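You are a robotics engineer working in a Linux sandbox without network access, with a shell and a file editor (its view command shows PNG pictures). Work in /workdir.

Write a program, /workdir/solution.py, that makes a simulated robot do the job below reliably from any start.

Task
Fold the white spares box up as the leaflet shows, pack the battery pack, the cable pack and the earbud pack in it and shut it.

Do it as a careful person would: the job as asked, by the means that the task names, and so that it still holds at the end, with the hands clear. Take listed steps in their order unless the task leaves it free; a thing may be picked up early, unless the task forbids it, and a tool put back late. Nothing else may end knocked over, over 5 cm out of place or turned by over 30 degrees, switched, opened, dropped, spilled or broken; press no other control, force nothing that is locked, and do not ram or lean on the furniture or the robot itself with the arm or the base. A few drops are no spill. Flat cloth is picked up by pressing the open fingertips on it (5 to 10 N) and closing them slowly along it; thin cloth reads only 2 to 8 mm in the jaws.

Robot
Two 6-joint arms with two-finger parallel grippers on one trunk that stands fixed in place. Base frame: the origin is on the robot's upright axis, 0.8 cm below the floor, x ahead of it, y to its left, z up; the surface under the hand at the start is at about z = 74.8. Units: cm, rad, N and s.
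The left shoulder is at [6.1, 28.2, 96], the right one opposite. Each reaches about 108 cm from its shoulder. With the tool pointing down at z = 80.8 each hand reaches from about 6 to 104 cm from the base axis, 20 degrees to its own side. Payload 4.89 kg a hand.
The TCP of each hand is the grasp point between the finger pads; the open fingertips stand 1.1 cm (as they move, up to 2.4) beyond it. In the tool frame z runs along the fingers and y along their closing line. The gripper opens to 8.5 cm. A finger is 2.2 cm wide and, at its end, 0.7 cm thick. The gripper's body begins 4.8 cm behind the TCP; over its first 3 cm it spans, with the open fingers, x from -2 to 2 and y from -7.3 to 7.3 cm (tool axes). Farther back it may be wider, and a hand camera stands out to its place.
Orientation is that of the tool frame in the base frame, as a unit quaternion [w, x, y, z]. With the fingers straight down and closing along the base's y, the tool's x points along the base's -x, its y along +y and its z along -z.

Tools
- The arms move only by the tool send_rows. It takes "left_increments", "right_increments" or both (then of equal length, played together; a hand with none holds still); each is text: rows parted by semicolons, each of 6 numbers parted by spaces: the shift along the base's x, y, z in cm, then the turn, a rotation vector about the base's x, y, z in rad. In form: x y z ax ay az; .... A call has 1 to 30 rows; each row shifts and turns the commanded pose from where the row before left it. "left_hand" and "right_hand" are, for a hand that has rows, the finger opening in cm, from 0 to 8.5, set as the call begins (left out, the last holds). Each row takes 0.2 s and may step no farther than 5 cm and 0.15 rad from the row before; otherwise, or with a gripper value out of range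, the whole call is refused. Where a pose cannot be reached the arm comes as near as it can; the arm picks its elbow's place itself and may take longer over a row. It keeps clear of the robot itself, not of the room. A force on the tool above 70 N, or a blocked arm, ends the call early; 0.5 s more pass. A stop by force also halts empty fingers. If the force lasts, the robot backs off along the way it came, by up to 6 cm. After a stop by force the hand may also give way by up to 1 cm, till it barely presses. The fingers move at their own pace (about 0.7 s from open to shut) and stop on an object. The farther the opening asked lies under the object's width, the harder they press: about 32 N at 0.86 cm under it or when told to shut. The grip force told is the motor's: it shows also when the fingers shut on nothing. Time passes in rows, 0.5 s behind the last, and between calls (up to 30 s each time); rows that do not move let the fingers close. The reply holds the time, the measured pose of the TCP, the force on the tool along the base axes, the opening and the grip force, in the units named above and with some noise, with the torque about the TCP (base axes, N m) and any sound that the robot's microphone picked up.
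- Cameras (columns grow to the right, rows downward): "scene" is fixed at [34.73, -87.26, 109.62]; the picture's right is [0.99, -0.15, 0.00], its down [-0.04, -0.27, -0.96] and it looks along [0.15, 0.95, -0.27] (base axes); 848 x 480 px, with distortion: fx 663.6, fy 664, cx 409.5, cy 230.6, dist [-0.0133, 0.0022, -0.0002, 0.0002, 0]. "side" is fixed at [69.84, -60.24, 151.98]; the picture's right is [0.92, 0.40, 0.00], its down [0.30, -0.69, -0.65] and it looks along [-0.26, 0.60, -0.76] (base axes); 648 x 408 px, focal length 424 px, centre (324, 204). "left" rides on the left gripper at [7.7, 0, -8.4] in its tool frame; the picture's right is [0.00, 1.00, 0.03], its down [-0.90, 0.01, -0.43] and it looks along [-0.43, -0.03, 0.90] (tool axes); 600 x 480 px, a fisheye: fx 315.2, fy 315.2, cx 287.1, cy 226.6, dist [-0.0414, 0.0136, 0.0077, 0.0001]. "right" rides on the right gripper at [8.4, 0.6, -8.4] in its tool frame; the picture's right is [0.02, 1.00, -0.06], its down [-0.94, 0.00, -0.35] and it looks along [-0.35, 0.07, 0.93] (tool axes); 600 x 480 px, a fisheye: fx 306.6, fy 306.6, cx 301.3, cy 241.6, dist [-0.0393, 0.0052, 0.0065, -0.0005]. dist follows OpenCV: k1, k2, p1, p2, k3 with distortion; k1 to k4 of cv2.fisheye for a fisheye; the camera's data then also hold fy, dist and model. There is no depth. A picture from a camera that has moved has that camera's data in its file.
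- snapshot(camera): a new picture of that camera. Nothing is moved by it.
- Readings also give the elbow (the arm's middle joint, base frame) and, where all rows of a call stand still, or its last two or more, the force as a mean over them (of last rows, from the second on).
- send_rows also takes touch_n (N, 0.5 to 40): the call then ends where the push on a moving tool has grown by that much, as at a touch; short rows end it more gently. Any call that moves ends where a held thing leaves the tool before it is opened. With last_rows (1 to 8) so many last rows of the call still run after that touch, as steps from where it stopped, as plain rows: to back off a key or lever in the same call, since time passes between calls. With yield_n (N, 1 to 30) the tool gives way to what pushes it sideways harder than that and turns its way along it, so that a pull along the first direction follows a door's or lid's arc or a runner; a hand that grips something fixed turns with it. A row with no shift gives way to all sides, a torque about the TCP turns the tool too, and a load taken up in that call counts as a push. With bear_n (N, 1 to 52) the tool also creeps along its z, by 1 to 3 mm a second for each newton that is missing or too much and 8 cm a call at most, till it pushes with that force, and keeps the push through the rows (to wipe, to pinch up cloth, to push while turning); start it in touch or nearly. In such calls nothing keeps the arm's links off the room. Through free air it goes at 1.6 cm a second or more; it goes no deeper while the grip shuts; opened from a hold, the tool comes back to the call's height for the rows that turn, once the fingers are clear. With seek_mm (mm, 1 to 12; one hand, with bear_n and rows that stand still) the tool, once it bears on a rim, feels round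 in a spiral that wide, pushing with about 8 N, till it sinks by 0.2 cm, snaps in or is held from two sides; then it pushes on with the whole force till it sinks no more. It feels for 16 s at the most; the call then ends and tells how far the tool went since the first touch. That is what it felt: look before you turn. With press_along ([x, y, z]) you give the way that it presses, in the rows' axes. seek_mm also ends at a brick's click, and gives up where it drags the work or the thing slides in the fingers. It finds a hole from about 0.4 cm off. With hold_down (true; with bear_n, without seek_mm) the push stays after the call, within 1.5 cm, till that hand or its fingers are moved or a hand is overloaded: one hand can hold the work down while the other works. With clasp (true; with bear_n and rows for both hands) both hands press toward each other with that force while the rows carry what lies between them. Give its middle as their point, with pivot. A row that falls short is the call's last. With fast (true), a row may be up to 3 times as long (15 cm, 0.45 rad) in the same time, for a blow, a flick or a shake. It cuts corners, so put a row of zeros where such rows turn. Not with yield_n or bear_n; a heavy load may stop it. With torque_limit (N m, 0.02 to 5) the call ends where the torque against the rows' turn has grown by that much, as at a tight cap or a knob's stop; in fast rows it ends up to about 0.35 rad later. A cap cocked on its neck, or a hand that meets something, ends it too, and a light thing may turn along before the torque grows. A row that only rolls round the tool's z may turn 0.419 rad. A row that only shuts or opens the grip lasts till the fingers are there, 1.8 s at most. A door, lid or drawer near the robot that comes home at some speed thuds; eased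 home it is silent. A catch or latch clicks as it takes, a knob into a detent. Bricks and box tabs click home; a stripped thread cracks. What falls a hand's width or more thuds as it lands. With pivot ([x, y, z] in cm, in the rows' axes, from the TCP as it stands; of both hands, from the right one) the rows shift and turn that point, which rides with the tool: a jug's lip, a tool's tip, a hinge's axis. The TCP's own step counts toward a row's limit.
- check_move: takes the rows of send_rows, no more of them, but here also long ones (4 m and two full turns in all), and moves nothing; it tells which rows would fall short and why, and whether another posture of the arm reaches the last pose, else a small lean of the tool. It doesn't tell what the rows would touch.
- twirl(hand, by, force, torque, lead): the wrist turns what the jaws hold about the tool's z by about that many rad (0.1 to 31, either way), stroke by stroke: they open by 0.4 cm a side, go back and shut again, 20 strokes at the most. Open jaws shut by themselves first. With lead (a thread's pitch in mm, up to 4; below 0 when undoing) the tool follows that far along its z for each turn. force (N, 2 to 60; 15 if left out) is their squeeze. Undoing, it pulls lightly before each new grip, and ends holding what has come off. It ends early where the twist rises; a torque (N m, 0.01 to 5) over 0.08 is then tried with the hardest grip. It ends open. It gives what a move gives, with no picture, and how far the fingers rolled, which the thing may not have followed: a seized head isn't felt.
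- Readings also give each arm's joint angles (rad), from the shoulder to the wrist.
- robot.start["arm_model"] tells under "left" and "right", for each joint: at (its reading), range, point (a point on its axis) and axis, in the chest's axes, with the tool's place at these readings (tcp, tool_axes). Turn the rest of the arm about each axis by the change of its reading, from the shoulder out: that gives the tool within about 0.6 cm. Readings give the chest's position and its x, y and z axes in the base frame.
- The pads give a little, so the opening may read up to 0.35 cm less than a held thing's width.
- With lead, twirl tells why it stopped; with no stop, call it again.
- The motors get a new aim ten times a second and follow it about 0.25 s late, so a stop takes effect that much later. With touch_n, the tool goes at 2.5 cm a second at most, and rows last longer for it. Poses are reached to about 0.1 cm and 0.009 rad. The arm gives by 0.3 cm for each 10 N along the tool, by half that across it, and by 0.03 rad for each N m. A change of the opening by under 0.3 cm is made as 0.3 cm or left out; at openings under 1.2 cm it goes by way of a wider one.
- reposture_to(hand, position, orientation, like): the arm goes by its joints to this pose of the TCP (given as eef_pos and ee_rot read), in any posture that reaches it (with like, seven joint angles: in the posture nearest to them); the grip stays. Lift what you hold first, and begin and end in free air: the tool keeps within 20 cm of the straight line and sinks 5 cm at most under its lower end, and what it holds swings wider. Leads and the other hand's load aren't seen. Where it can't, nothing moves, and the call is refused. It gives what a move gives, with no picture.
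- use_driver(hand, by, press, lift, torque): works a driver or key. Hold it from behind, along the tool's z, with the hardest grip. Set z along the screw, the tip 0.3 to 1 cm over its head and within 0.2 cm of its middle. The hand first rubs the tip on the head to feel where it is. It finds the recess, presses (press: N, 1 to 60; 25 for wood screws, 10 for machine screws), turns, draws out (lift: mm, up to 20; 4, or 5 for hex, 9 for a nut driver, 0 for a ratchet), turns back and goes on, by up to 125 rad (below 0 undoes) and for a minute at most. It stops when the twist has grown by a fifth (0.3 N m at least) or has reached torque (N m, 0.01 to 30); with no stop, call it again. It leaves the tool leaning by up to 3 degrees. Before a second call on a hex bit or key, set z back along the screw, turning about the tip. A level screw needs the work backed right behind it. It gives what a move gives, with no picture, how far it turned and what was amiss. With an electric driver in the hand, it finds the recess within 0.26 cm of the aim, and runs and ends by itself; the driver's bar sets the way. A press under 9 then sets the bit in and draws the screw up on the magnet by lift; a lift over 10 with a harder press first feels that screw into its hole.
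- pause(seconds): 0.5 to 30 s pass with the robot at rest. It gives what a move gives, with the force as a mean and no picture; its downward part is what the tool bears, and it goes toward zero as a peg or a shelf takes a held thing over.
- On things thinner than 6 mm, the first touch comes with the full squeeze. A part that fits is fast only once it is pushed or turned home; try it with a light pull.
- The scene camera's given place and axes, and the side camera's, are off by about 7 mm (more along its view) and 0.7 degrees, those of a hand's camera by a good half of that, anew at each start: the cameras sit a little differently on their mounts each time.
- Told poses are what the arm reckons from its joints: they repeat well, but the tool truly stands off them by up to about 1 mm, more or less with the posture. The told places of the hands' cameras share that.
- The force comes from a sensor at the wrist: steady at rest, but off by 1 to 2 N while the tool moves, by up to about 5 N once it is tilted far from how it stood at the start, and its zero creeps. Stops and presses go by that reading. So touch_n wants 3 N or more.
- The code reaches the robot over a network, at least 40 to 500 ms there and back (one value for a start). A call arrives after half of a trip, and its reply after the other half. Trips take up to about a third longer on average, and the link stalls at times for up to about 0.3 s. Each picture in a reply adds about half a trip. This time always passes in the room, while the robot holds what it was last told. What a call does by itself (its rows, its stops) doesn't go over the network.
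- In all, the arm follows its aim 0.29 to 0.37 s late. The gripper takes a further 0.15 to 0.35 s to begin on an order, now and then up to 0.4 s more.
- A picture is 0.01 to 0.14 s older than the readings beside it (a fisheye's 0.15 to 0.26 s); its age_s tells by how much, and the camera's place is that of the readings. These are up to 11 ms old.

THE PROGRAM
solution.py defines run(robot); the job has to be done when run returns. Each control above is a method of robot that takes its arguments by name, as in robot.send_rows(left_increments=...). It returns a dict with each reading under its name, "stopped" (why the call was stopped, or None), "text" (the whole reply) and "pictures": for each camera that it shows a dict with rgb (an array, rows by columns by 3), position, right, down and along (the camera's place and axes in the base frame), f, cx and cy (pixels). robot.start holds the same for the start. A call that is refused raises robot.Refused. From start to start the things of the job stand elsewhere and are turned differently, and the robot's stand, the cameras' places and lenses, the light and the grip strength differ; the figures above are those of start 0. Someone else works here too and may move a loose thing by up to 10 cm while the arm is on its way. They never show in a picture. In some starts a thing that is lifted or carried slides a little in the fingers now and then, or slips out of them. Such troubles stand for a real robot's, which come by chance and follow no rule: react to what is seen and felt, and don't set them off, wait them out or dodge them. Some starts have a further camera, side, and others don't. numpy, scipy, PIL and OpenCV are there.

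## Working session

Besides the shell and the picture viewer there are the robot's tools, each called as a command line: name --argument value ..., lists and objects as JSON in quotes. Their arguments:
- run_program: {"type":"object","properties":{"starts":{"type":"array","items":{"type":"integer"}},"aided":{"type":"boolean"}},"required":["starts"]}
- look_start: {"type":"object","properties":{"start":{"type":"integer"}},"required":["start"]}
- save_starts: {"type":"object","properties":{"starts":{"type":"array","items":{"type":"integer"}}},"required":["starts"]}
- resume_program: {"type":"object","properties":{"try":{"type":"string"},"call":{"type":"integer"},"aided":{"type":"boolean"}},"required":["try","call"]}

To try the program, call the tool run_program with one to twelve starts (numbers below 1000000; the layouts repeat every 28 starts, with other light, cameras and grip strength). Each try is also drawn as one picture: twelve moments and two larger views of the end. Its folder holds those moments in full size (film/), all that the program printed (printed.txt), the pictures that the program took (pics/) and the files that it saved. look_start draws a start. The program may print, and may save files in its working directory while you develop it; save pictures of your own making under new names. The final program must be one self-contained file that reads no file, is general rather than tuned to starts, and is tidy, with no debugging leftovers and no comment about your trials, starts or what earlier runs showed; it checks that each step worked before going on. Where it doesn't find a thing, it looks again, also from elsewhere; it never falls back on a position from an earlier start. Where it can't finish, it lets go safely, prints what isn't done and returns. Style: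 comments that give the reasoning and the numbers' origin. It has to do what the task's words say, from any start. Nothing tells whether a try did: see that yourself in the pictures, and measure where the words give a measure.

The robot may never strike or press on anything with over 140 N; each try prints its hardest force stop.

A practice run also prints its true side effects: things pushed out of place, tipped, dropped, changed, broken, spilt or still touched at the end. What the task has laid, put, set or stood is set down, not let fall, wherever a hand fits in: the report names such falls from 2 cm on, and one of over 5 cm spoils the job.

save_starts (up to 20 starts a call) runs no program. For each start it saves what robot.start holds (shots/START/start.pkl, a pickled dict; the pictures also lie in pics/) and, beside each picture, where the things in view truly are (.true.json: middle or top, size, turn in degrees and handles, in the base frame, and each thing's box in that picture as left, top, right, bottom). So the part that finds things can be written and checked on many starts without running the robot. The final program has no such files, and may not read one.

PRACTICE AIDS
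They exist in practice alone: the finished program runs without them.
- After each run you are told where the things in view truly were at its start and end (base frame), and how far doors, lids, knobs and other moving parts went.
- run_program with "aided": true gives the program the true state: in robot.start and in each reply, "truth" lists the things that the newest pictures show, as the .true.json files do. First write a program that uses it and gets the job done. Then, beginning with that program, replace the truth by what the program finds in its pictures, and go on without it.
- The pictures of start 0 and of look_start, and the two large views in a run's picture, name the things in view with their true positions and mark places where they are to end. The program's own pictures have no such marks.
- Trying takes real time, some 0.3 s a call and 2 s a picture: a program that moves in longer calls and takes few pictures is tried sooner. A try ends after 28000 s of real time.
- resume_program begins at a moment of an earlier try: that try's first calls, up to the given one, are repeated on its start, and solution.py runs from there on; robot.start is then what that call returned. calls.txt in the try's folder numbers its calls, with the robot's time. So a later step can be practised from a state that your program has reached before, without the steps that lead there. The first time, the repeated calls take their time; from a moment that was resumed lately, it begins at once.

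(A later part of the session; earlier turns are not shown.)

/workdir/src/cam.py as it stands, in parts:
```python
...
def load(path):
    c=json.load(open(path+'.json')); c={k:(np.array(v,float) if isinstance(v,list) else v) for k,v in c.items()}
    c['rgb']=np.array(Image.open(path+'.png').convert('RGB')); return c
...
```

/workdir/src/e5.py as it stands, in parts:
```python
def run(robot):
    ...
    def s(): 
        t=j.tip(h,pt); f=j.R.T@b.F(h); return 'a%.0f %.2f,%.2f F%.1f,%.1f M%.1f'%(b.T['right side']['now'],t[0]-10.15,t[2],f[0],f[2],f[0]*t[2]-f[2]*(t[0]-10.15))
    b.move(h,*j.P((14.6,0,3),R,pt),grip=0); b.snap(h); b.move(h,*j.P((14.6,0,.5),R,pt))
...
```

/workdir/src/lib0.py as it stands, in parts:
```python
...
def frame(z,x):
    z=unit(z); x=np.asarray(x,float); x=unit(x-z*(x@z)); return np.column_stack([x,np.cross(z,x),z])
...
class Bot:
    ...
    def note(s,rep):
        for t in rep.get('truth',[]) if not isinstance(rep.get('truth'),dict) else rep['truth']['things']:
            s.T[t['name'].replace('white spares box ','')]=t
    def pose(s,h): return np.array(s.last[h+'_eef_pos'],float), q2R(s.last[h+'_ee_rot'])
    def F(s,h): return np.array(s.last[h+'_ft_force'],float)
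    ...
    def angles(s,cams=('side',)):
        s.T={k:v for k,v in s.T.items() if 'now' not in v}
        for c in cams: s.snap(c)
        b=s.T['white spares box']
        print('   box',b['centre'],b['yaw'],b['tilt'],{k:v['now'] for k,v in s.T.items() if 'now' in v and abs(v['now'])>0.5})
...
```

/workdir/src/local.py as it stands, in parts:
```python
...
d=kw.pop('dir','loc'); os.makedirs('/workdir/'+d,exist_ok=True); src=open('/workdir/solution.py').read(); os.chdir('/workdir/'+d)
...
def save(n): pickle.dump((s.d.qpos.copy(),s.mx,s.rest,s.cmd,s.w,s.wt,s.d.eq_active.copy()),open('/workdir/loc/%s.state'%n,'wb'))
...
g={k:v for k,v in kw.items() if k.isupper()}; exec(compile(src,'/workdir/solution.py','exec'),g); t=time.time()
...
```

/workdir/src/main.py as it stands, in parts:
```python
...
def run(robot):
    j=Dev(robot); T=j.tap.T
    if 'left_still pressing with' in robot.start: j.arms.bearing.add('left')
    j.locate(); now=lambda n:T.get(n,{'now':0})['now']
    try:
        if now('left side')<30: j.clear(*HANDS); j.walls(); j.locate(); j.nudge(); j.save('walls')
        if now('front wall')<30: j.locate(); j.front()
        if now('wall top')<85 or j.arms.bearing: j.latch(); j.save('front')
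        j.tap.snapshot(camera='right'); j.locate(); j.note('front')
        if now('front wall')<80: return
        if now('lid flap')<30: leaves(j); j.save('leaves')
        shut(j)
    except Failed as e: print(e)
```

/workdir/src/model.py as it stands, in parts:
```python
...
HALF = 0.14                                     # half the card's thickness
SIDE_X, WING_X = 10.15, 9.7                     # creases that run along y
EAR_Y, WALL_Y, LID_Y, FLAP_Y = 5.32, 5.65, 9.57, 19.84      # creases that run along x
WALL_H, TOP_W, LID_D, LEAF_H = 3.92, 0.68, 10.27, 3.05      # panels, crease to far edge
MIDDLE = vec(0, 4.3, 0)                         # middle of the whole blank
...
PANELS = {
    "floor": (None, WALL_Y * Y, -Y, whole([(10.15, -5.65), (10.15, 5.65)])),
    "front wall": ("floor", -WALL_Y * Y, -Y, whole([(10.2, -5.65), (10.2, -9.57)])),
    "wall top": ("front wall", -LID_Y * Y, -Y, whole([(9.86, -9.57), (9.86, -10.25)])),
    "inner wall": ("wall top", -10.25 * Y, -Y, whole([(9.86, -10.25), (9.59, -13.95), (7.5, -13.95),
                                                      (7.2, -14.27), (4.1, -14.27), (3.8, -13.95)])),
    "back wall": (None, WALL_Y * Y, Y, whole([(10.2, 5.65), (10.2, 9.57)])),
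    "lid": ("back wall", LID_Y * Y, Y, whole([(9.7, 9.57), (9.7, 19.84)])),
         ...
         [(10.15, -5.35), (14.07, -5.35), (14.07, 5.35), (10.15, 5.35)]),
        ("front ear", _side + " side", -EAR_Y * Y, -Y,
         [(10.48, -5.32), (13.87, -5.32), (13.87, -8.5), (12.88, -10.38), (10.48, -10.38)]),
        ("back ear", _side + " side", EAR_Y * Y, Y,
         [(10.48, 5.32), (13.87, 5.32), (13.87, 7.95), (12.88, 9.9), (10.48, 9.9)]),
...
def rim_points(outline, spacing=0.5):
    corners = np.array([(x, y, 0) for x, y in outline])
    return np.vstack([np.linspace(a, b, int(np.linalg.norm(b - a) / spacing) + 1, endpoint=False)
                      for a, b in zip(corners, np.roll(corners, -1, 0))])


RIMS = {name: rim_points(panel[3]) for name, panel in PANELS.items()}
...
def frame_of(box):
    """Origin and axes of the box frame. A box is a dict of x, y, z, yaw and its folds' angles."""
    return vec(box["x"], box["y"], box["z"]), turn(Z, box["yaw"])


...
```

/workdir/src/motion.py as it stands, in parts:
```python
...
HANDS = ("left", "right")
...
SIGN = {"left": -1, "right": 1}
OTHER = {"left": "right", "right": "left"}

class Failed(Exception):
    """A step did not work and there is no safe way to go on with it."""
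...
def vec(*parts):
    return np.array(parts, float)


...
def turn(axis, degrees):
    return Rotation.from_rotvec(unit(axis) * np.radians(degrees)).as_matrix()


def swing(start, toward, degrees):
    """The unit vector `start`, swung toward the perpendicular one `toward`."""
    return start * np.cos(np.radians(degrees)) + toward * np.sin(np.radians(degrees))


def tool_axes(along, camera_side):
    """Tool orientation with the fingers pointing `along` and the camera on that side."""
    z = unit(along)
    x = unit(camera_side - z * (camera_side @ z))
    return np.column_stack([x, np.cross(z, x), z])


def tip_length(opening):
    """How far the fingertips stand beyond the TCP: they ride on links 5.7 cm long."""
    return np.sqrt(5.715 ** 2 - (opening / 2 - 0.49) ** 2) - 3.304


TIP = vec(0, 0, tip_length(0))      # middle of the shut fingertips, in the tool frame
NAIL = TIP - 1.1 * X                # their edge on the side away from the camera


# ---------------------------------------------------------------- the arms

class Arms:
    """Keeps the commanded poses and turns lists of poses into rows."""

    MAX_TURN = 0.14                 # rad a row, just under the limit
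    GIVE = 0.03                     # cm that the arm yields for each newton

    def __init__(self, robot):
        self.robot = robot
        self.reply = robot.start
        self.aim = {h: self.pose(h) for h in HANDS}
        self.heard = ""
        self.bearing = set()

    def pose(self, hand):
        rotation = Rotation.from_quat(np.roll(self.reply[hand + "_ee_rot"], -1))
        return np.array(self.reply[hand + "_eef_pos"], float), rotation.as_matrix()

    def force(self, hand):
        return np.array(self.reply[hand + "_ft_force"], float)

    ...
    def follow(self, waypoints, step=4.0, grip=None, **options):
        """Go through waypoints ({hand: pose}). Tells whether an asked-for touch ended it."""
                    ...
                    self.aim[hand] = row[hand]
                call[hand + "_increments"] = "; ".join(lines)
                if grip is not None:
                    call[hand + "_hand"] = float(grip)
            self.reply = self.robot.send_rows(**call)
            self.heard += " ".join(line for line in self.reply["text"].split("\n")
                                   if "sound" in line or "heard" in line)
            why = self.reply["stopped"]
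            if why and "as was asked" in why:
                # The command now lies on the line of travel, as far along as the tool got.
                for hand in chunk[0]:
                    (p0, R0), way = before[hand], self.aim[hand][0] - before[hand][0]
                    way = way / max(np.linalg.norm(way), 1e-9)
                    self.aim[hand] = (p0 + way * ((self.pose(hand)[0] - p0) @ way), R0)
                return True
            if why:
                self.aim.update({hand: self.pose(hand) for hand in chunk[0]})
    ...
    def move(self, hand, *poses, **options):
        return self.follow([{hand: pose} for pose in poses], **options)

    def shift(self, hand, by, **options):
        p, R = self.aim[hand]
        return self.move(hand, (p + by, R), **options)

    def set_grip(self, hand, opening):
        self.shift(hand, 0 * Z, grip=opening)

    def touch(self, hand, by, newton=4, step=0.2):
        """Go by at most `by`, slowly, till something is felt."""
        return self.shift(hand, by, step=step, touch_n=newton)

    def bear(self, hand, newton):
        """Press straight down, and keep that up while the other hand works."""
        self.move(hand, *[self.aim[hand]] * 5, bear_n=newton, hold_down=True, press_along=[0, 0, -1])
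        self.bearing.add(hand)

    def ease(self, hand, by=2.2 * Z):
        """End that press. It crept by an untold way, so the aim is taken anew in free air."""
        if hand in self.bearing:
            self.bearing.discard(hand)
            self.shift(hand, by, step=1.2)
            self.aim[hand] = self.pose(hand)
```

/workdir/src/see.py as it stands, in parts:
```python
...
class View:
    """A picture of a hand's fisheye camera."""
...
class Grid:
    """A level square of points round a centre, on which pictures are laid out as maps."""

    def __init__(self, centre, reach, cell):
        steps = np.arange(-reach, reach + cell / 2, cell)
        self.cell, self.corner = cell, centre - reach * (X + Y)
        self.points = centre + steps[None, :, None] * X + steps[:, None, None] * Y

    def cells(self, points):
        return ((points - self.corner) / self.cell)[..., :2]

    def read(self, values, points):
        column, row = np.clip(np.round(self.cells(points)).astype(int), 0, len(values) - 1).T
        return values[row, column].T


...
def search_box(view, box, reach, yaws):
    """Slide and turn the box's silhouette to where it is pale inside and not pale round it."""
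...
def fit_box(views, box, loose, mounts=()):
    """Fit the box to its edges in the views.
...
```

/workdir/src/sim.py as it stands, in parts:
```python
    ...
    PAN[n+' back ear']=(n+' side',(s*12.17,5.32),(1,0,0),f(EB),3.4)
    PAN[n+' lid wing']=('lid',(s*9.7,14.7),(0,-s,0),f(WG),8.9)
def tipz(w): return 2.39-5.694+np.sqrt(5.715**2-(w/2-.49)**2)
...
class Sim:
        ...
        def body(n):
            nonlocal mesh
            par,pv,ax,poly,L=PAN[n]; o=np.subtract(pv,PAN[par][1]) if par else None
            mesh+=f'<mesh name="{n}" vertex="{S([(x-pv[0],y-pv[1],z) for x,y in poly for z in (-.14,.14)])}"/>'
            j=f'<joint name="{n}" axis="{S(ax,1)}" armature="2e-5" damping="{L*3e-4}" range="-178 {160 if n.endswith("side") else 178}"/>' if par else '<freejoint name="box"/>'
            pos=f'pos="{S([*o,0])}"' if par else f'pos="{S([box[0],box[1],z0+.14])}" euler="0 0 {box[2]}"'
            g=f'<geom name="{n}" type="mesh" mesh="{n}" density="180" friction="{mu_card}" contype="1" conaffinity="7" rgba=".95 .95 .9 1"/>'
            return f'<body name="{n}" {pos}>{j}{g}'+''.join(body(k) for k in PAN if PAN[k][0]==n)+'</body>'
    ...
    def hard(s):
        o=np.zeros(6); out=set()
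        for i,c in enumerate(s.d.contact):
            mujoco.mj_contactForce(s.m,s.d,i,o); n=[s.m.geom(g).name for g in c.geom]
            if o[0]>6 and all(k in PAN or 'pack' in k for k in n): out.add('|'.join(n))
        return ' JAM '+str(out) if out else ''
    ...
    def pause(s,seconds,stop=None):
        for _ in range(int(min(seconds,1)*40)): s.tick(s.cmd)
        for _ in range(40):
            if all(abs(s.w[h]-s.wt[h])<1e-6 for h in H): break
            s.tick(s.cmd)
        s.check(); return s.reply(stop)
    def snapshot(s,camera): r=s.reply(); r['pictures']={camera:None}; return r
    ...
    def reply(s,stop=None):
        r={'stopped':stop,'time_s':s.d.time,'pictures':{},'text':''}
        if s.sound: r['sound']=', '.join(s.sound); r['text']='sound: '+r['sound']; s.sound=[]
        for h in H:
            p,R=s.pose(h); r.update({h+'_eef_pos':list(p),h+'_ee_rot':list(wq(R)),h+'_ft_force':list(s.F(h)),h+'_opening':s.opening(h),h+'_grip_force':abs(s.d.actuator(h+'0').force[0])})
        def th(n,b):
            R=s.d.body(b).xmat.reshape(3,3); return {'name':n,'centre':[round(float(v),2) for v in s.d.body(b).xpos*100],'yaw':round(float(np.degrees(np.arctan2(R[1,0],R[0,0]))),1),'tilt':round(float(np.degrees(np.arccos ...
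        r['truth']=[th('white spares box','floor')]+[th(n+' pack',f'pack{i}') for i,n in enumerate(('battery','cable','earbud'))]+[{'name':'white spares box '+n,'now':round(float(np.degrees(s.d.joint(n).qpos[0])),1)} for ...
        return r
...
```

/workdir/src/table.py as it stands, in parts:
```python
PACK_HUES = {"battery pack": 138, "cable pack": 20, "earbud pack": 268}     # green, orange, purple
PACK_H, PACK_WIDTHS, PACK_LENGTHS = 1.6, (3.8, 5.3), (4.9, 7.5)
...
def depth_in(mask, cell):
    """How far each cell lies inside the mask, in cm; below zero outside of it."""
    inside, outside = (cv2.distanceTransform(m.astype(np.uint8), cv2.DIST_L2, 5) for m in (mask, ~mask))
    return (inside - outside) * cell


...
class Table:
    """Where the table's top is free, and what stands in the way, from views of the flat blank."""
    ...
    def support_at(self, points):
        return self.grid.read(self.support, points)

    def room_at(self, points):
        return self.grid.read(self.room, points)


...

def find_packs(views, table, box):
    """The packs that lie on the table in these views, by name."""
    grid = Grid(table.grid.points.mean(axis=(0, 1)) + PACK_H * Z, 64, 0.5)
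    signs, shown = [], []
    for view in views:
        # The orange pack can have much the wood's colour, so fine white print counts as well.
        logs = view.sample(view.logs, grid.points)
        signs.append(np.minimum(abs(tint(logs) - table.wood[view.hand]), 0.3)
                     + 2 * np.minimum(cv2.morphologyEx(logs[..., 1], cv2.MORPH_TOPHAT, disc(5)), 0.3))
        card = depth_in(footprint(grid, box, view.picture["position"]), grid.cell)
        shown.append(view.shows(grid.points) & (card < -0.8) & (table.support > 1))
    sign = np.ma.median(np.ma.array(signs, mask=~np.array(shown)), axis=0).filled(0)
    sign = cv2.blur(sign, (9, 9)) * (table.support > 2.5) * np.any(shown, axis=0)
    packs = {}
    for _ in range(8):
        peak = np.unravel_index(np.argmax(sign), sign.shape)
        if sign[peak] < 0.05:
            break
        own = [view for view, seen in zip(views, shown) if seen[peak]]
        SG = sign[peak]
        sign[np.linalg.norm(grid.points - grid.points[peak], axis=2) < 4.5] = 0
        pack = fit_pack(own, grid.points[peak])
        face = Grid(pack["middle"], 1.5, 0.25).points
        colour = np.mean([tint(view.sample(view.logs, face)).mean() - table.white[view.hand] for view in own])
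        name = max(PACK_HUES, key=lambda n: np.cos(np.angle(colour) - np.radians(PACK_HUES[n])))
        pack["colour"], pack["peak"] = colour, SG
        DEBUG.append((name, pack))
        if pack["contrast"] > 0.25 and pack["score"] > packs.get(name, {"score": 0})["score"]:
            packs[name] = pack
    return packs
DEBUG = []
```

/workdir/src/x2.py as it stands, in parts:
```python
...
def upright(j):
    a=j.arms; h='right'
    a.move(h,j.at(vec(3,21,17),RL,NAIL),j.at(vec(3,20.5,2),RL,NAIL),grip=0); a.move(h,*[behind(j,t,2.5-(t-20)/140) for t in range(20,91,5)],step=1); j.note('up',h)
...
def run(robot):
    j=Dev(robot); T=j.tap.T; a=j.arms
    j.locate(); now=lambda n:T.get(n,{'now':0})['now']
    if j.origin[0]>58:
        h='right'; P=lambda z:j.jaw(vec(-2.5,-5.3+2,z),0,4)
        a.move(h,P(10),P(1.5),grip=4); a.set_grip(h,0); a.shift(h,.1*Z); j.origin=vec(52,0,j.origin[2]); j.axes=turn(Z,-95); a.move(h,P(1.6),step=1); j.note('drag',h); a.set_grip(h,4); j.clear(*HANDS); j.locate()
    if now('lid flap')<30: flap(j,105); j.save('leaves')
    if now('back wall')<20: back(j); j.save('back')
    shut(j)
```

```bash
cd /workdir && python3 - <<'EOF'
import json,glob,numpy as np,cv2
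from itertools import permutations
D=[];G=[]
for s in range(28):
    T={}
    for f in glob.glob(f'shots/{s}/pics/*.true.json'):
        for t in json.load(open(f))['things']: T[t['name']]=t
    P=[T[n] for n in T if n.endswith('pack') and not n.startswith('goal')]
    rect=lambda t:cv2.boxPoints((t['centre'][:2],t['size'][:2],t['yaw']))
    for p in P: c=p['centre']; D.append((round(np.hypot(c[0]-6,abs(c[1])-42)),s,c[:2]))
    for p,q in permutations(P,2):
        a=np.radians(p['yaw']); u=np.array([np.cos(a),np.sin(a)])
        G.append((round(min(-cv2.pointPolygonTest(rect(q),tuple(p['centre'][:2]+k*u*p['size'][0]/2+j*np.array([-u[1],u[0]])),True) for k in (-1,1) for j in (-1.1,1.1)),1),s))
print(sorted(D)[:6],sorted(D)[-4:]); print(sorted(G)[:8])
EOF
sed -n 1,60p runs/027_start3/log.txt | sed 's/O([^)]*) //' | cut -c1-120
```

```text
[(24, 20, [25.3, -27.7]), (24, 26, [24.9, -27.4]), (32, 6, [34.8, 28.1]), (32, 7, [34.4, -26.5]), (32, 13, [37.5, -37.8]), (32, 25, [38.2, 40.6])] [(77, 17, [80.3, 23.7]), (78, 8, [80.2, 19.4]), (79, 16, [83.8, -27.3]), (84, 10, [87.7, 22.8])]
[(3.5, 5), (3.7, 5), (3.7, 26), (3.8, 26), (4.0, 3), (4.0, 25), (4.5, 25), (4.8, 23)]
3 hold l(0.1,11.5,0.3) F(-1.8,-5.0,37.4) rs=88 rbe=79 wt=79 llw=92 iw=100 fw=89 rlw=92 lbe=79 ls=88 box=0.0,0.0,0.0/-95/
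8 edge r(-0.2,24.0,-0.1) F(-0.7,0.5,0.0)  
10 peeled r(0.1,22.5,2.4) F(-0.6,8.0,3.0) lf=60 
11 over r(0.0,20.5,2.3) F(-0.5,4.7,1.7) lf=102 
12 rest r(0.0,23.4,0.5) F(-1.0,-0.9,-0.5) lf=51 
16 grip r(9.6,13.7,1.0) F(-0.7,-0.8,-0.1) w0.29 rlw=90 
19 hold l(-0.0,0.5,0.4) F(-1.4,-9.1,38.3)  
20 back r(9.6,12.2,4.9) F(-2.2,-1.5,-8.7) w0.29 rbe=80 bw=29 l=2 lbe=80 
21 back r(9.6,8.8,7.6) F(-0.5,0.3,-8.7) w0.32 rbe=86 bw=61 l=-1 lbe=86 box=0.0,0.1,0.0/-95/0 
22 back r(9.6,12.2,5.1) F(-2.0,-0.8,-0.6) w0.32 rbe=81 bw=31 lbe=81 
25 rest r(16.9,11.9,15.9) F(-1.1,-0.7,-0.3) w3.01 rbe=79 bw=25 lbe=79 
30 hold l(-4.5,-5.7,4.1) F(0.7,-2.0,27.8) fw=90 
32 up r(2.9,6.8,11.7) F(-0.7,0.5,-1.3) rbe=89 lf=52 bw=85 l=9 lbe=89 
33 up r(2.9,4.0,11.3) F(-1.2,1.3,0.5) rbe=90 fw=91 bw=91 l=20 lbe=90 
34 rest r(2.9,18.4,5.5) F(-0.9,-1.2,-0.4) rbe=84 bw=44 l=6 lbe=84 
39 hold l(-4.5,-5.6,4.1) F(1.8,-2.3,29.3) box=0.0,0.0,0.0/-95/0 
41 up r(-0.1,2.8,12.8) F(-1.3,0.6,-0.8) w6.05 rbe=89 bw=83 l=10 lbe=89 
42 lid r(-0.0,-2.1,11.4) F(-0.8,1.0,1.2) w6.08 bw=91 l=40 lbe=90 
43 tuck r(0.0,-1.1,10.9) F(-1.4,-1.5,0.8) w4.06 rbe=90 lf=54 bw=90 l=39 
44 tuck r(0.0,-1.2,10.6) F(-1.8,-1.3,1.6) w3.58 lf=67 bw=91 l=40 
45 free r(0.0,-1.1,10.5) F(-1.0,-1.3,1.5) w3.65 fw=89 lf=68 bw=90 box=0.0,0.1,0.0/-95/0 
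47 anvil r(-0.0,-1.2,10.6) F(-1.3,-2.2,1.9) w3.97 lf=70 bw=91 l=38 box=0.0,-0.2,0.0/-95/0 
48 tuck r(-0.0,-2.0,9.7) F(-0.7,-1.4,1.3) w3.90 lf=74 l=46 box=-0.1,-0.2,0.0/-95/0 
50 tuck r(-0.0,-2.5,8.7) F(-1.8,-3.4,1.3) w3.81 lf=76 bw=90 l=54 box=0.0,-0.2,0.0/-95/0 
51 tuck r(-0.0,-2.8,7.4) F(-0.2,-5.4,1.9) w3.36 lf=93 l=62 box=0.0,-0.2,0.0/-94/0 
52 tuck r(0.0,-2.9,6.2) F(0.3,-6.9,2.0) w3.04 rbe=89 lf=106 bw=88 l=71 lbe=89 
53 tuck r(-0.0,-3.2,5.0) F(0.9,-5.5,1.0) w3.04 lf=105 l=79 
54 let r(0.0,-4.1,5.3) F(0.7,-0.9,-1.1) w2.94 lf=90 bw=85 l=80 box=0.1,-0.6,0.0/-95/0 
55 away r(0.0,-4.2,5.3) F(0.9,-1.7,-0.8) w2.94  
56 free r(0.0,-4.2,9.3) F(0.9,-1.8,-1.1) w2.94  
57 wait r(-0.0,-2.0,9.0) F(-0.7,-1.2,-0.6)  
58 press r(-0.1,-2.0,4.1) F(-1.8,-2.0,3.5) rs=89 llw=90 lf=87 rlw=89 bw=87 l=92 ls=89 box=0.0,-0.5,0.0/-95/0 
59 off r(-0.0,-2.0,7.0) F(-0.7,-0.5,-1.2) lf=86 l=93 
60 end  
62 later rfe=90 
```

```bash
cd /workdir && mkdir -p old && mv src/e?.py src/x0.py src/x1.py src/x2.py src/job0.py src/lib0.py src/ov.py src/main.py old/ && cp src/fold.py src/aid.py old/ && python3 - <<'EOF'
s=open('/workdir/src/table.py').read()
s=s.replace('        SG = sign[peak]\n','').replace('''        pack["colour"], pack["peak"] = colour, SG
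        DEBUG.append((name, pack))
''','').replace('DEBUG = []\n','').replace('pack["contrast"] > 0.25','pack["contrast"] > 0.33')
open('/workdir/src/table.py','w').write(s)
s=open('/workdir/src/motion.py').read()
s=s.replace('''NAIL = TIP - 1.1 * X                # their edge on the side away from the camera
''','''NAIL = TIP - 1.1 * X                # their edge on the side away from the camera


def wrap(degrees):
    return (degrees + 180) % 360 - 180


def bearing(direction):
    return np.degrees(np.arctan2(direction[1], direction[0]))


def from_shoulder(hand, position):
    """The level way from the arm's first, upright axis to that place."""
    return (position - 6 * X - 42 * OWN_SIDE[hand])[:2]


def wrist_roll(hand, position, camera_side):
    """The last joint's angle with the fingers down at that place. It ends at 169 degrees."""
    reach = from_shoulder(hand, position)
    offset = np.degrees(np.arcsin(min(1, 13.4 / np.linalg.norm(reach))))    # the wrist is cranked
    return wrap(bearing(-camera_side) - bearing(reach) + SIGN[hand] * offset)
''').replace('''OTHER = {''','''OWN_SIDE = {"left": Y, "right": -Y}
OTHER = {''').replace('def bearing(','def heading(').replace('bearing(-camera_side) - bearing(reach)','heading(-camera_side) - heading(reach)')
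open('/workdir/src/motion.py','w').write(s)
EOF
cat > src/place.py <<'EOF'


# ---------------------------------------------------------------- the workplace

OUTLINE = cv2.convexHull(np.vstack(list(RIMS.values()))[:, :2].astype(np.float32))
OUTLINE_POINTS = rim_points(OUTLINE[:, 0], 3)


def in_base(box, points):
    origin, axes = frame_of(box)
    return origin + np.asarray(points, float) @ axes.T


def in_box(box, points):
    origin, axes = frame_of(box)
    return (points - origin) @ axes


def gap_to_blank(box, point):
    return -cv2.pointPolygonTest(OUTLINE, tuple(map(float, in_box(box, point)[:2])), True)


def leaning(hand, degrees=0):
    """Tool axes in the box frame: fingers down, the body and camera toward the hand's own side."""
    out = X * SIGN[hand]
    return tool_axes(-swing(Z, out, degrees), out)


class Workplace:
    """Knows where the box, the packs and the free table are, and moves the hands among them."""

    def __init__(self, robot):
        self.robot, self.arms = robot, Arms(robot)
        self.mounts = {hand: np.zeros(6) for hand in HANDS}
        self.box = dict(x=55, y=0, z=74.5, yaw=-90)     # just the middle of the space to search
        self.table, self.packs, self.views = None, {}, []

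    # ---- moving

    def at(self, point, axes, on_tool=TIP):
        """The pose that puts a point of the tool on a point of the box frame."""
        R = frame_of(self.box)[1] @ axes
        return in_base(self.box, point) - R @ on_tool, R

    def where(self, hand, on_tool=TIP):
        p, R = self.arms.aim[hand]
        return in_box(self.box, p + R @ on_tool)

    def felt(self, hand):
        return self.arms.force(hand) @ frame_of(self.box)[1]

    def travel(self, goals, height=10, grip=None):
        """Up till the fingertips are `height` over the table, across, and down to the goals."""
        def raised(p, R):
            return p + Z * max(0, self.box["z"] + height - (p + R @ TIP)[2]), R

        up = {hand: raised(*self.arms.aim[hand]) for hand in goals}
        if any(self.where(hand)[2] < height - 0.5 for hand in goals):
            self.arms.follow([up])
        over, halfway = {hand: raised(*goals[hand]) for hand in goals}, {}
        for hand in goals:
            # The shortest turn may lead past the wrist's stop; this pose picks the way round.
            (p0, R0), (p1, R1) = up[hand], over[hand]
            roll = wrist_roll(hand, p1, R1[:, 0]) - wrist_roll(hand, p0, R0[:, 0])
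            by = roll + wrap(heading(R1[:, 0]) - heading(R0[:, 0]) - roll)
            halfway[hand] = (p0 + p1) / 2, turn(Z, by / 2) @ R0
        self.arms.follow([halfway, over, goals], grip=grip)

    def park(self, hand):
        """Out of the other hand's way."""
        place = vec(48, 0, self.box["z"] + 32) + 42 * OWN_SIDE[hand]
        if np.linalg.norm(place - self.arms.aim[hand][0]) > 1:
            self.travel({hand: (place, tool_axes(-Z, OWN_SIDE[hand]))}, height=17)

    def press_on(self, hand, spot, axes, newton):
        """Hold the card down there with the lowest corner of the shut fingertips."""
        corner = TIP - np.sign(np.round(axes[2], 3)) * (1.1, 0.7, 0)
        self.arms.ease(hand)
        self.travel({hand: self.at(spot + 2.5 * Z, axes, corner)}, grip=0)
        self.arms.move(hand, self.at(spot + 0.9 * Z, axes, corner))
        if not self.arms.touch(hand, -1.8 * Z, step=0.3):
            raise Failed("the card is not under the holding hand")
        self.arms.bear(hand, newton)

    # ---- looking

    def snap(self, *hands):
        self.robot.pause(seconds=0.5)       # pictures are older than the poses beside them
        return [View(hand, self.robot.snapshot(camera=hand)["pictures"][hand], self.arms.pose(hand),
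                     self.arms.opening(hand), self.mounts[hand]) for hand in hands]

    def look_from(self, middle, apart, height, cameras=OWN_SIDE):
        """Two views, from hands that hang open to the left and right of that place."""
        for hand in HANDS:
            self.arms.ease(hand)
        middle = vec(*middle[:2], self.box["z"] + height)
        self.travel({hand: (middle + OWN_SIDE[hand] * apart / 2, tool_axes(-Z, cameras[hand]))
                     for hand in HANDS}, height=15, grip=8.5)
        return self.snap(*HANDS)

    def look_round(self):
        """Four views from above the leaflet's top, which cover the whole table."""
        return (self.look_from(42 * X, 40, 44, {hand: -X for hand in HANDS})
                + self.look_from(56 * X, 56, 42))

    def survey(self):
        """Find the flat blank, the table's height and extent, and the packs."""
        self.arms.follow([{hand: (p + vec(-4, 0, 8), R) for hand, (p, R) in self.arms.aim.items()}])
        loose = dict(x=3, y=3, yaw=10)
        for _ in range(3):
            views = self.look_round()
            guesses = [search_box(view, {**self.box, "x": 55, "y": 0}, 40, range(0, 360, 4)) for view in views]
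            self.box, _ = max((fit_box(views, box, loose) for box in guesses), key=lambda fit: fit[1])
            # The blank's known outline, seen from six places, also shows how the cameras sit.
            views += self.look_from(in_base(self.box, MIDDLE), 30, 27)
            self.box, share = fit_box(views, self.box, {**loose, "z": 1}, self.mounts.values())
            if share > 0.85:
                break
        else:
            raise Failed("the flat box is not to be found")
        # Its height they can't tell from their own; that is felt.
        hand = "left" if self.box["y"] > 0 else "right"
        self.park(OTHER[hand])
        self.travel({hand: (in_base(self.box, 5.5 * Z), tool_axes(-Z, OWN_SIDE[hand]))}, grip=0)
        if not self.arms.touch(hand, -6 * Z):
            raise Failed("the table is not where it was seen")
        self.box["z"] += self.where(hand)[2] - HALF
        self.arms.shift(hand, 8 * Z)
        self.box, _ = fit_box(views, self.box, loose, self.mounts.values())
        self.table = Table(views[:4], self.box)
        self.packs = find_packs(views, self.table, self.box)

    def locate(self, *folds):
        """Look at the box, and measure its place and those folds' angles anew."""
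        loose = {"x": 2, "y": 2, "yaw": 5, **{name: 25 for name in folds}}
        for height in (27, 27, 40):
            self.views = self.look_from(in_base(self.box, MIDDLE), 30, height)
            box, share = fit_box(self.views, self.box, loose)
            if share < 0.85:
                yaws = self.box["yaw"] + np.arange(-44, 45, 4)
                moved = [fit_box(self.views, search_box(view, self.box, 14, yaws), loose) for view in self.views]
                box, share = max([(box, share)] + moved, key=lambda fit: fit[1])
            if share > 0.55:
                self.box = box
                return share
        raise Failed("the box is not to be found")

    def find_pack(self, name):
        self.packs.pop(name, None)
        for _ in range(2):
            self.packs.update(find_packs(self.look_round(), self.table, self.box))
            if name in self.packs:
                return
        raise Failed("the %s is not to be found" % name)

    # ---- handling packs

    CARRY = 4.7         # a carried pack's height: just enough for the box's walls
    PACK_TCP = 2.5      # the TCP over a held pack's bottom: the fingertips end 0.4 above that

    def hand_for(self, point):
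        """The hand on that side of the box, unless its elbow would have to fold too tightly."""
        hand = "left" if point[1] > in_base(self.box, MIDDLE)[1] else "right"
        return hand if np.linalg.norm(from_shoulder(hand, point)) > 29 else OTHER[hand]

    def pack_pose(self, hand, middle, across, height=0):
        """Jaws across a pack there, with the camera at the end where it has room."""
        def drawback(side):
            camera = middle + 8 * side
            room = min(self.table.room_at(camera), gap_to_blank(self.box, camera) + 3)
            roll = abs(wrist_roll(hand, middle, side))
            return roll + 1000 * (roll > 155) + 30 * max(0, 2 - room)

        side = min((np.cross(Z, across), np.cross(across, Z)), key=drawback)
        return vec(*middle[:2], self.box["z"] - HALF + self.PACK_TCP + height), tool_axes(-Z, side)

    def holds_pack(self, hand):
        return self.arms.opening(hand) > 3 and self.arms.reply[hand + "_grip_force"] > 8

    def pick_up(self, name):
        """Look at the pack from close by, take it across its width and lift it. Returns the hand."""
        arms = self.arms
        for _ in range(7):
            if name not in self.packs:
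                self.find_pack(name)
            known = self.packs.pop(name)
            hand = self.hand_for(known["middle"])
            self.park(OTHER[hand])
            self.travel({hand: self.pack_pose(hand, known["middle"], known["across"], 6)}, height=15, grip=8.5)
            pack = find_packs(self.snap(hand), self.table, self.box).get(name)
            if pack is None:
                continue
            self.packs[name] = pack
            if np.linalg.norm(pack["middle"] - known["middle"]) > 2:
                continue
            self.travel({hand: self.pack_pose(hand, pack["middle"], pack["across"], 2)}, height=3,
                        grip=pack["width"] + 2)
            if not arms.touch(hand, -2 * Z, newton=5, step=0.4):
                # Only a little under its width, so as not to crush the carton.
                for squeeze in (0.45, 0.85):
                    if not self.holds_pack(hand):
                        arms.set_grip(hand, pack["width"] - squeeze)
                arms.shift(hand, self.CARRY * Z, step=1.2)
                if self.holds_pack(hand):
                    return hand
        raise Failed("the %s would not be taken" % name)

    def set_down(self, hand):
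        """Lower the held pack till it stands, open just enough and rise."""
        arms = self.arms
        arms.shift(hand, (self.PACK_TCP + 2 - self.where(hand, 0 * Z)[2]) * Z, step=1)
        arms.touch(hand, -2.4 * Z, step=0.25)
        arms.set_grip(hand, arms.opening(hand) + 0.7)
        arms.shift(hand, 5 * Z, step=1)

    def put_aside(self, name, is_free):
        """Move a pack to the nearest place on the table that `is_free` and has room for a hand."""
        hand = self.pick_up(name)
        pack, table = self.packs[name], self.table
        places = table.grid.points[::4, ::4][((table.support > 6) & (table.room > 9))[::4, ::4]] + PACK_H * Z
        for place in sorted(places, key=lambda p: np.linalg.norm(p - pack["middle"])):
            if (is_free(place) and 32 < np.linalg.norm(from_shoulder(hand, place)) < 78
                    and all(np.linalg.norm(place - p["middle"]) > 11 for p in self.packs.values() if p is not pack)):
                self.arms.shift(hand, place - pack["middle"], step=2)
                pack["middle"] = place
                break
        self.set_down(hand)
EOF
cat > src/fold.py <<'EOF'


# ---------------------------------------------------------------- the job

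def upright_fingers(out, camera_out=True):
    """Shut upright fingers whose narrow side faces a panel's edge, and that side's tip."""
    return (tool_axes(-Z, out), NAIL) if camera_out else (tool_axes(-Z, -out), TIP + 1.1 * X)


def on_front(wall, top, inner, r):
    """The point `r` along the inner wall's outer face, with the front's three folds at these angles."""
    return (-WALL_Y * Y + WALL_H * swing(-Y, Z, wall) + TOP_W * swing(-Y, Z, wall + top)
            + r * swing(-Y, Z, wall + top + inner) - HALF * swing(Z, Y, wall + top + inner))


def on_lid(wall, lid, r):
    """The point `r` along the lid's outer face, with the back wall and lid at these angles."""
    return WALL_Y * Y + WALL_H * swing(Y, Z, wall) + r * swing(Y, Z, wall + lid) - HALF * swing(Z, -Y, wall + lid)


def on_flap(lid, flap, r):
    """The same for the flap, with the back wall upright."""
    return (WALL_Y * Y + WALL_H * Z + LID_D * swing(Z, -Y, lid) + r * swing(Z, -Y, lid + flap)
            + HALF * swing(Y, Z, lid + flap))


class Job(Workplace):
    """A crease springs back by half its angle, 70 to 80 degrees at most, so most are overfolded."""

    def note(self, tag, hand=None):
        pass

    # ---- single panels

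    def peel(self, hand, hinge, out, length, degrees, camera_out=True):
        """Lift a panel that lies flat on the table. Returns the crease's point as it was felt.

        No finger gets under flat card, so the fingers press on its cut edge with about 13 N and
        take it up by friction. That is barely enough; rocking them from corner to corner first
        walks the edge up the pad, till the push itself helps to raise the panel.
        """
        arms, (axes, nail) = self.arms, upright_fingers(out, camera_out)
        own_side = OWN_SIDE[hand] @ frame_of(self.box)[1]
        toward_robot = -X @ frame_of(self.box)[1]
        way = -np.sign(np.cross(Z, out) @ (own_side + 0.5 * toward_robot))     # away from the other hand

        def cocked(yaw, roll):
            return turn(Z, way * yaw) @ turn(out, way * roll) @ axes

        beside = hinge + out * (length + 0.7)
        self.travel({hand: self.at(beside + 2.5 * Z, cocked(8, 0), nail)}, grip=0)
        for _ in range(3):
            arms.move(hand, self.at(beside + 0.5 * Z, cocked(8, 0), nail))
            if arms.touch(hand, -1.1 * Z, step=0.15):
                arms.shift(hand, 0.03 * Z)
            else:       # past the table's edge
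                arms.move(hand, self.at(beside - 0.05 * Z, cocked(8, 0), nail))
            if self.where(hand, nail)[2] > 0.1 or not arms.touch(hand, frame_of(self.box)[1] @ out * -1.8, step=0.1):
                raise Failed("a panel's edge is not where it was seen")
            edge = self.where(hand, nail) - 0.1 * out
            centre = edge - out * length
            self.note('edge', hand)
            arms.move(hand, *[self.at(edge - depth * out + rise * Z, cocked(yaw, roll), nail)
                              for yaw, roll, depth, rise in (
                                  *[(8, 0, 0.25, 0)] * 3, (8, 5, 0.3, 0.08), (8, 10, 0.3, 0.17),
                                  *[(8, 15, 0.3, 0.25)] * 2, (3, 15, 0.35, 0.25), (-3, 15, 0.35, 0.25),
                                  (-8, 15, 0.3, 0.25), (-8, 8, 0.35, 0.2), (-8, 0, 0.4, 0.15))], step=0.1)
            arms.move(hand, *[self.at(centre + length * swing(out, Z, a) - 0.55 * out, axes, nail)
                              for a in np.linspace(12 / length, degrees, 7)], step=0.2)
            self.note('peeled', hand)
            if self.felt(hand) @ out > 2.5:     # the panel still pushes back, so it came along
                return centre + HALF * Z
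            arms.move(hand, self.at(beside + (length + 0.5) * Z, cocked(8, 0), nail))
        raise Failed("a panel would not lift")

    def fold_leaf(self, name, hand, anchor, hinge, length, degrees):
        """Fold a panel by that much and let it spring back, while the other hand holds the anchor."""
        arms, out, axes = self.arms, PANELS[name][2], frame_of(self.box)[1]
        # The wrist can't turn the camera to the far side. And where the hands would stand one
        # behind the other, they are set a little apart.
        camera_out = (axes @ out)[0] < 0.7
        own_side = OWN_SIDE[hand] @ axes
        aside = own_side - out * (own_side @ out)
        hinge = hinge + 2.5 * aside
        fingers = upright_fingers(out, camera_out)

        def against(angle):
            up = swing(out, Z, angle)
            return self.at(hinge + length * up - HALF * swing(Z, -out, angle) - 0.15 * out
                           - 0.85 * (Z if angle < 90 else up), *fingers)

        self.press_on(OTHER[hand], anchor - 2 * out - 3.5 * aside,
                      tool_axes(-swing(Z, -own_side, 28), -own_side), 38)
        self.note('hold', OTHER[hand])
        if self.box.get(name, 0) < 30:
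            hinge = self.peel(hand, hinge, out, length, 50 if name == "flap" else 30, camera_out)
        else:
            self.travel({hand: against(30)}, grip=0)
        arms.move(hand, *[against(a) for a in np.linspace(75 if name == "flap" else 48, min(degrees, 166), 12)], step=0.4)
        self.note('over', hand)
        for angle in range(171, degrees + 1, 5):        # the last bit may bind
            if np.linalg.norm(arms.force(hand)) < 33:
                arms.move(hand, against(angle), step=0.2)
                self.note('over', hand)
        self.box[name] = min(degrees / 2, 90)
        arms.move(hand, *[against(a) for a in np.linspace(degrees - 30, self.box[name] - 25, 4)], step=1)
        self.note('rest', hand)

    def fold_checked(self, name, least, *how):
        for _ in range(3):
            try:
                self.fold_leaf(name, *how)
            except Failed as trouble:
                print("%s: %s" % (name, trouble))
            self.locate(name)
            if self.box[name] > least:
                return
        raise Failed("the %s does not stay up" % name)

    def fold_side(self, side, hand):
        self.fold_checked(side + " side", 70, hand, 0 * X, SIGN[side] * SIDE_X * X, WALL_H, 186)

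    # ---- bringing the blank round

    def working_place(self):
        """Where the blank can lie with its front toward the robot and room for the fingers."""
        fingers = vec((2.5, -15.5, 0), (17, 0, 0), (-17, 0, 0), (16, 16, 0), (-16, 16, 0), (0, 24, 0))

        def drawback(box):
            margin = min(self.table.support_at(in_base(box, fingers)).min(),
                         self.table.room_at(in_base(box, OUTLINE_POINTS)).min() - 1)
            in_the_way = sum(gap_to_blank(box, pack["middle"]) < 7.5 for pack in self.packs.values())
            return (10 * max(0, 2 - margin) + 4 * in_the_way
                    + 0.15 * abs(box["x"] - 54) + 0.3 * abs(box["y"]) + 0.3 * abs(box["yaw"] + 90))

        return min(({**self.box, "x": x, "y": y, "yaw": yaw} for x in range(34, 76)
                    for y in range(-12, 13, 2) for yaw in range(-105, -74, 5)), key=drawback)

    def slide_path(self, goal):
        """The blank's places on its way there: turning about its middle, and off the leaflet."""
        start, end = in_base(self.box, MIDDLE), in_base(goal, MIDDLE)
        by, path = wrap(goal["yaw"] - self.box["yaw"]), []
        for share in np.arange(1, 16) / 16:
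            yaw = self.box["yaw"] + share * by
            x, y, _ = start + share * (end - start) - turn(Z, yaw) @ MIDDLE
            options = [{**goal, "x": x - back, "y": y, "yaw": yaw} for back in (0, 1, -1, 2, -2, 3, -3, 4, 5, 6)]
            path.append(max(options, key=lambda b: min(2, self.table.room_at(in_base(b, OUTLINE_POINTS)).min())))
        return path + [{**goal, "yaw": self.box["yaw"] + by}]

    def clear_packs(self, goal):
        """Put aside the packs that the sliding blank or the folding hands would meet."""
        path = self.slide_path(goal)

        def is_free(place, extra=1.5):
            return (gap_to_blank(goal, place) >= 7.5 + extra
                    and all(gap_to_blank(box, place) > 5 + extra for box in [self.box] + path))

        for name in PACK_HUES:
            if name not in self.packs:
                self.find_pack(name)
        for name in PACK_HUES:
            if not is_free(self.packs[name]["middle"], 0):
                self.put_aside(name, is_free)
                self.note('aside ' + name)

    def handiest_side(self):
        """The side, and the hand for it, that has most room beside it where the blank lies now."""
        def room(side):
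            spot = in_base(self.box, 16 * SIGN[side] * X)
            return min(self.table.support_at(spot) + 1, self.table.room_at(spot) - 3,
                       *[np.linalg.norm(spot - pack["middle"]) - 6 for pack in self.packs.values()])

        side = max(HANDS, key=room)
        return side, "left" if (frame_of(self.box)[1] @ X)[1] * SIGN[side] > 0 else "right"

    def slide(self, side, path):
        """Take the blank by its raised side and slide it along these places."""
        arms, handle = self.arms, vec(SIGN[side] * (SIDE_X + 0.1), 0, 1.3)
        halfway = path[len(path) // 2]
        spot = in_base(halfway, handle)
        hand = "left" if spot[1] > 0 else "right"
        axes = tool_axes(-Z, min((Y, -Y), key=lambda v: abs(wrist_roll(hand, spot, frame_of(halfway)[1] @ v))))
        self.park(OTHER[hand])
        self.travel({hand: self.at(handle + 3.5 * Z, axes)}, grip=4.5)
        if not arms.touch(hand, -3.5 * Z, newton=5, step=0.5):
            arms.set_grip(hand, 0)
            self.note('grip', hand)
            if arms.opening(hand) > 0.15:
                arms.move(hand, *[(in_base(box, handle + 0.1 * Z + TIP), frame_of(box)[1] @ axes) for box in path],
                          step=1.2)
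                self.box.update({key: path[-1][key] for key in ("x", "y", "yaw")})
                self.note('slid', hand)
            arms.set_grip(hand, 4.5)

    def raise_sides(self):
        """Leaflet, picture 2. The first side then is the handle by which the blank is brought round."""
        goal = self.working_place()
        self.note('goal %s' % [goal[k] for k in ('x', 'y', 'yaw')])
        self.clear_packs(goal)
        self.locate()
        first, hand = self.handiest_side()
        self.fold_side(first, hand)
        for _ in range(5):
            by = abs(wrap(goal["yaw"] - self.box["yaw"]))
            if by < 3 and np.hypot(goal["x"] - self.box["x"], goal["y"] - self.box["y"]) < 1:
                return self.fold_side(OTHER[first], OTHER[first])
            path = self.slide_path(goal)
            self.slide(first, path if by < 110 else path[:len(path) // 2])      # the wrist's range
            self.locate(first + " side")
        raise Failed("the blank would not be brought round")

    # ---- ears and front

    def fold_ears(self):
        """Leaflet, picture 3. Shut fingers sweep each ear round; it comes back to about square."""
        for hand in HANDS:
            out, side = X * SIGN[hand], self.box[hand + " side"]
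            up, inward = swing(out, Z, side), swing(Z, -out, side)
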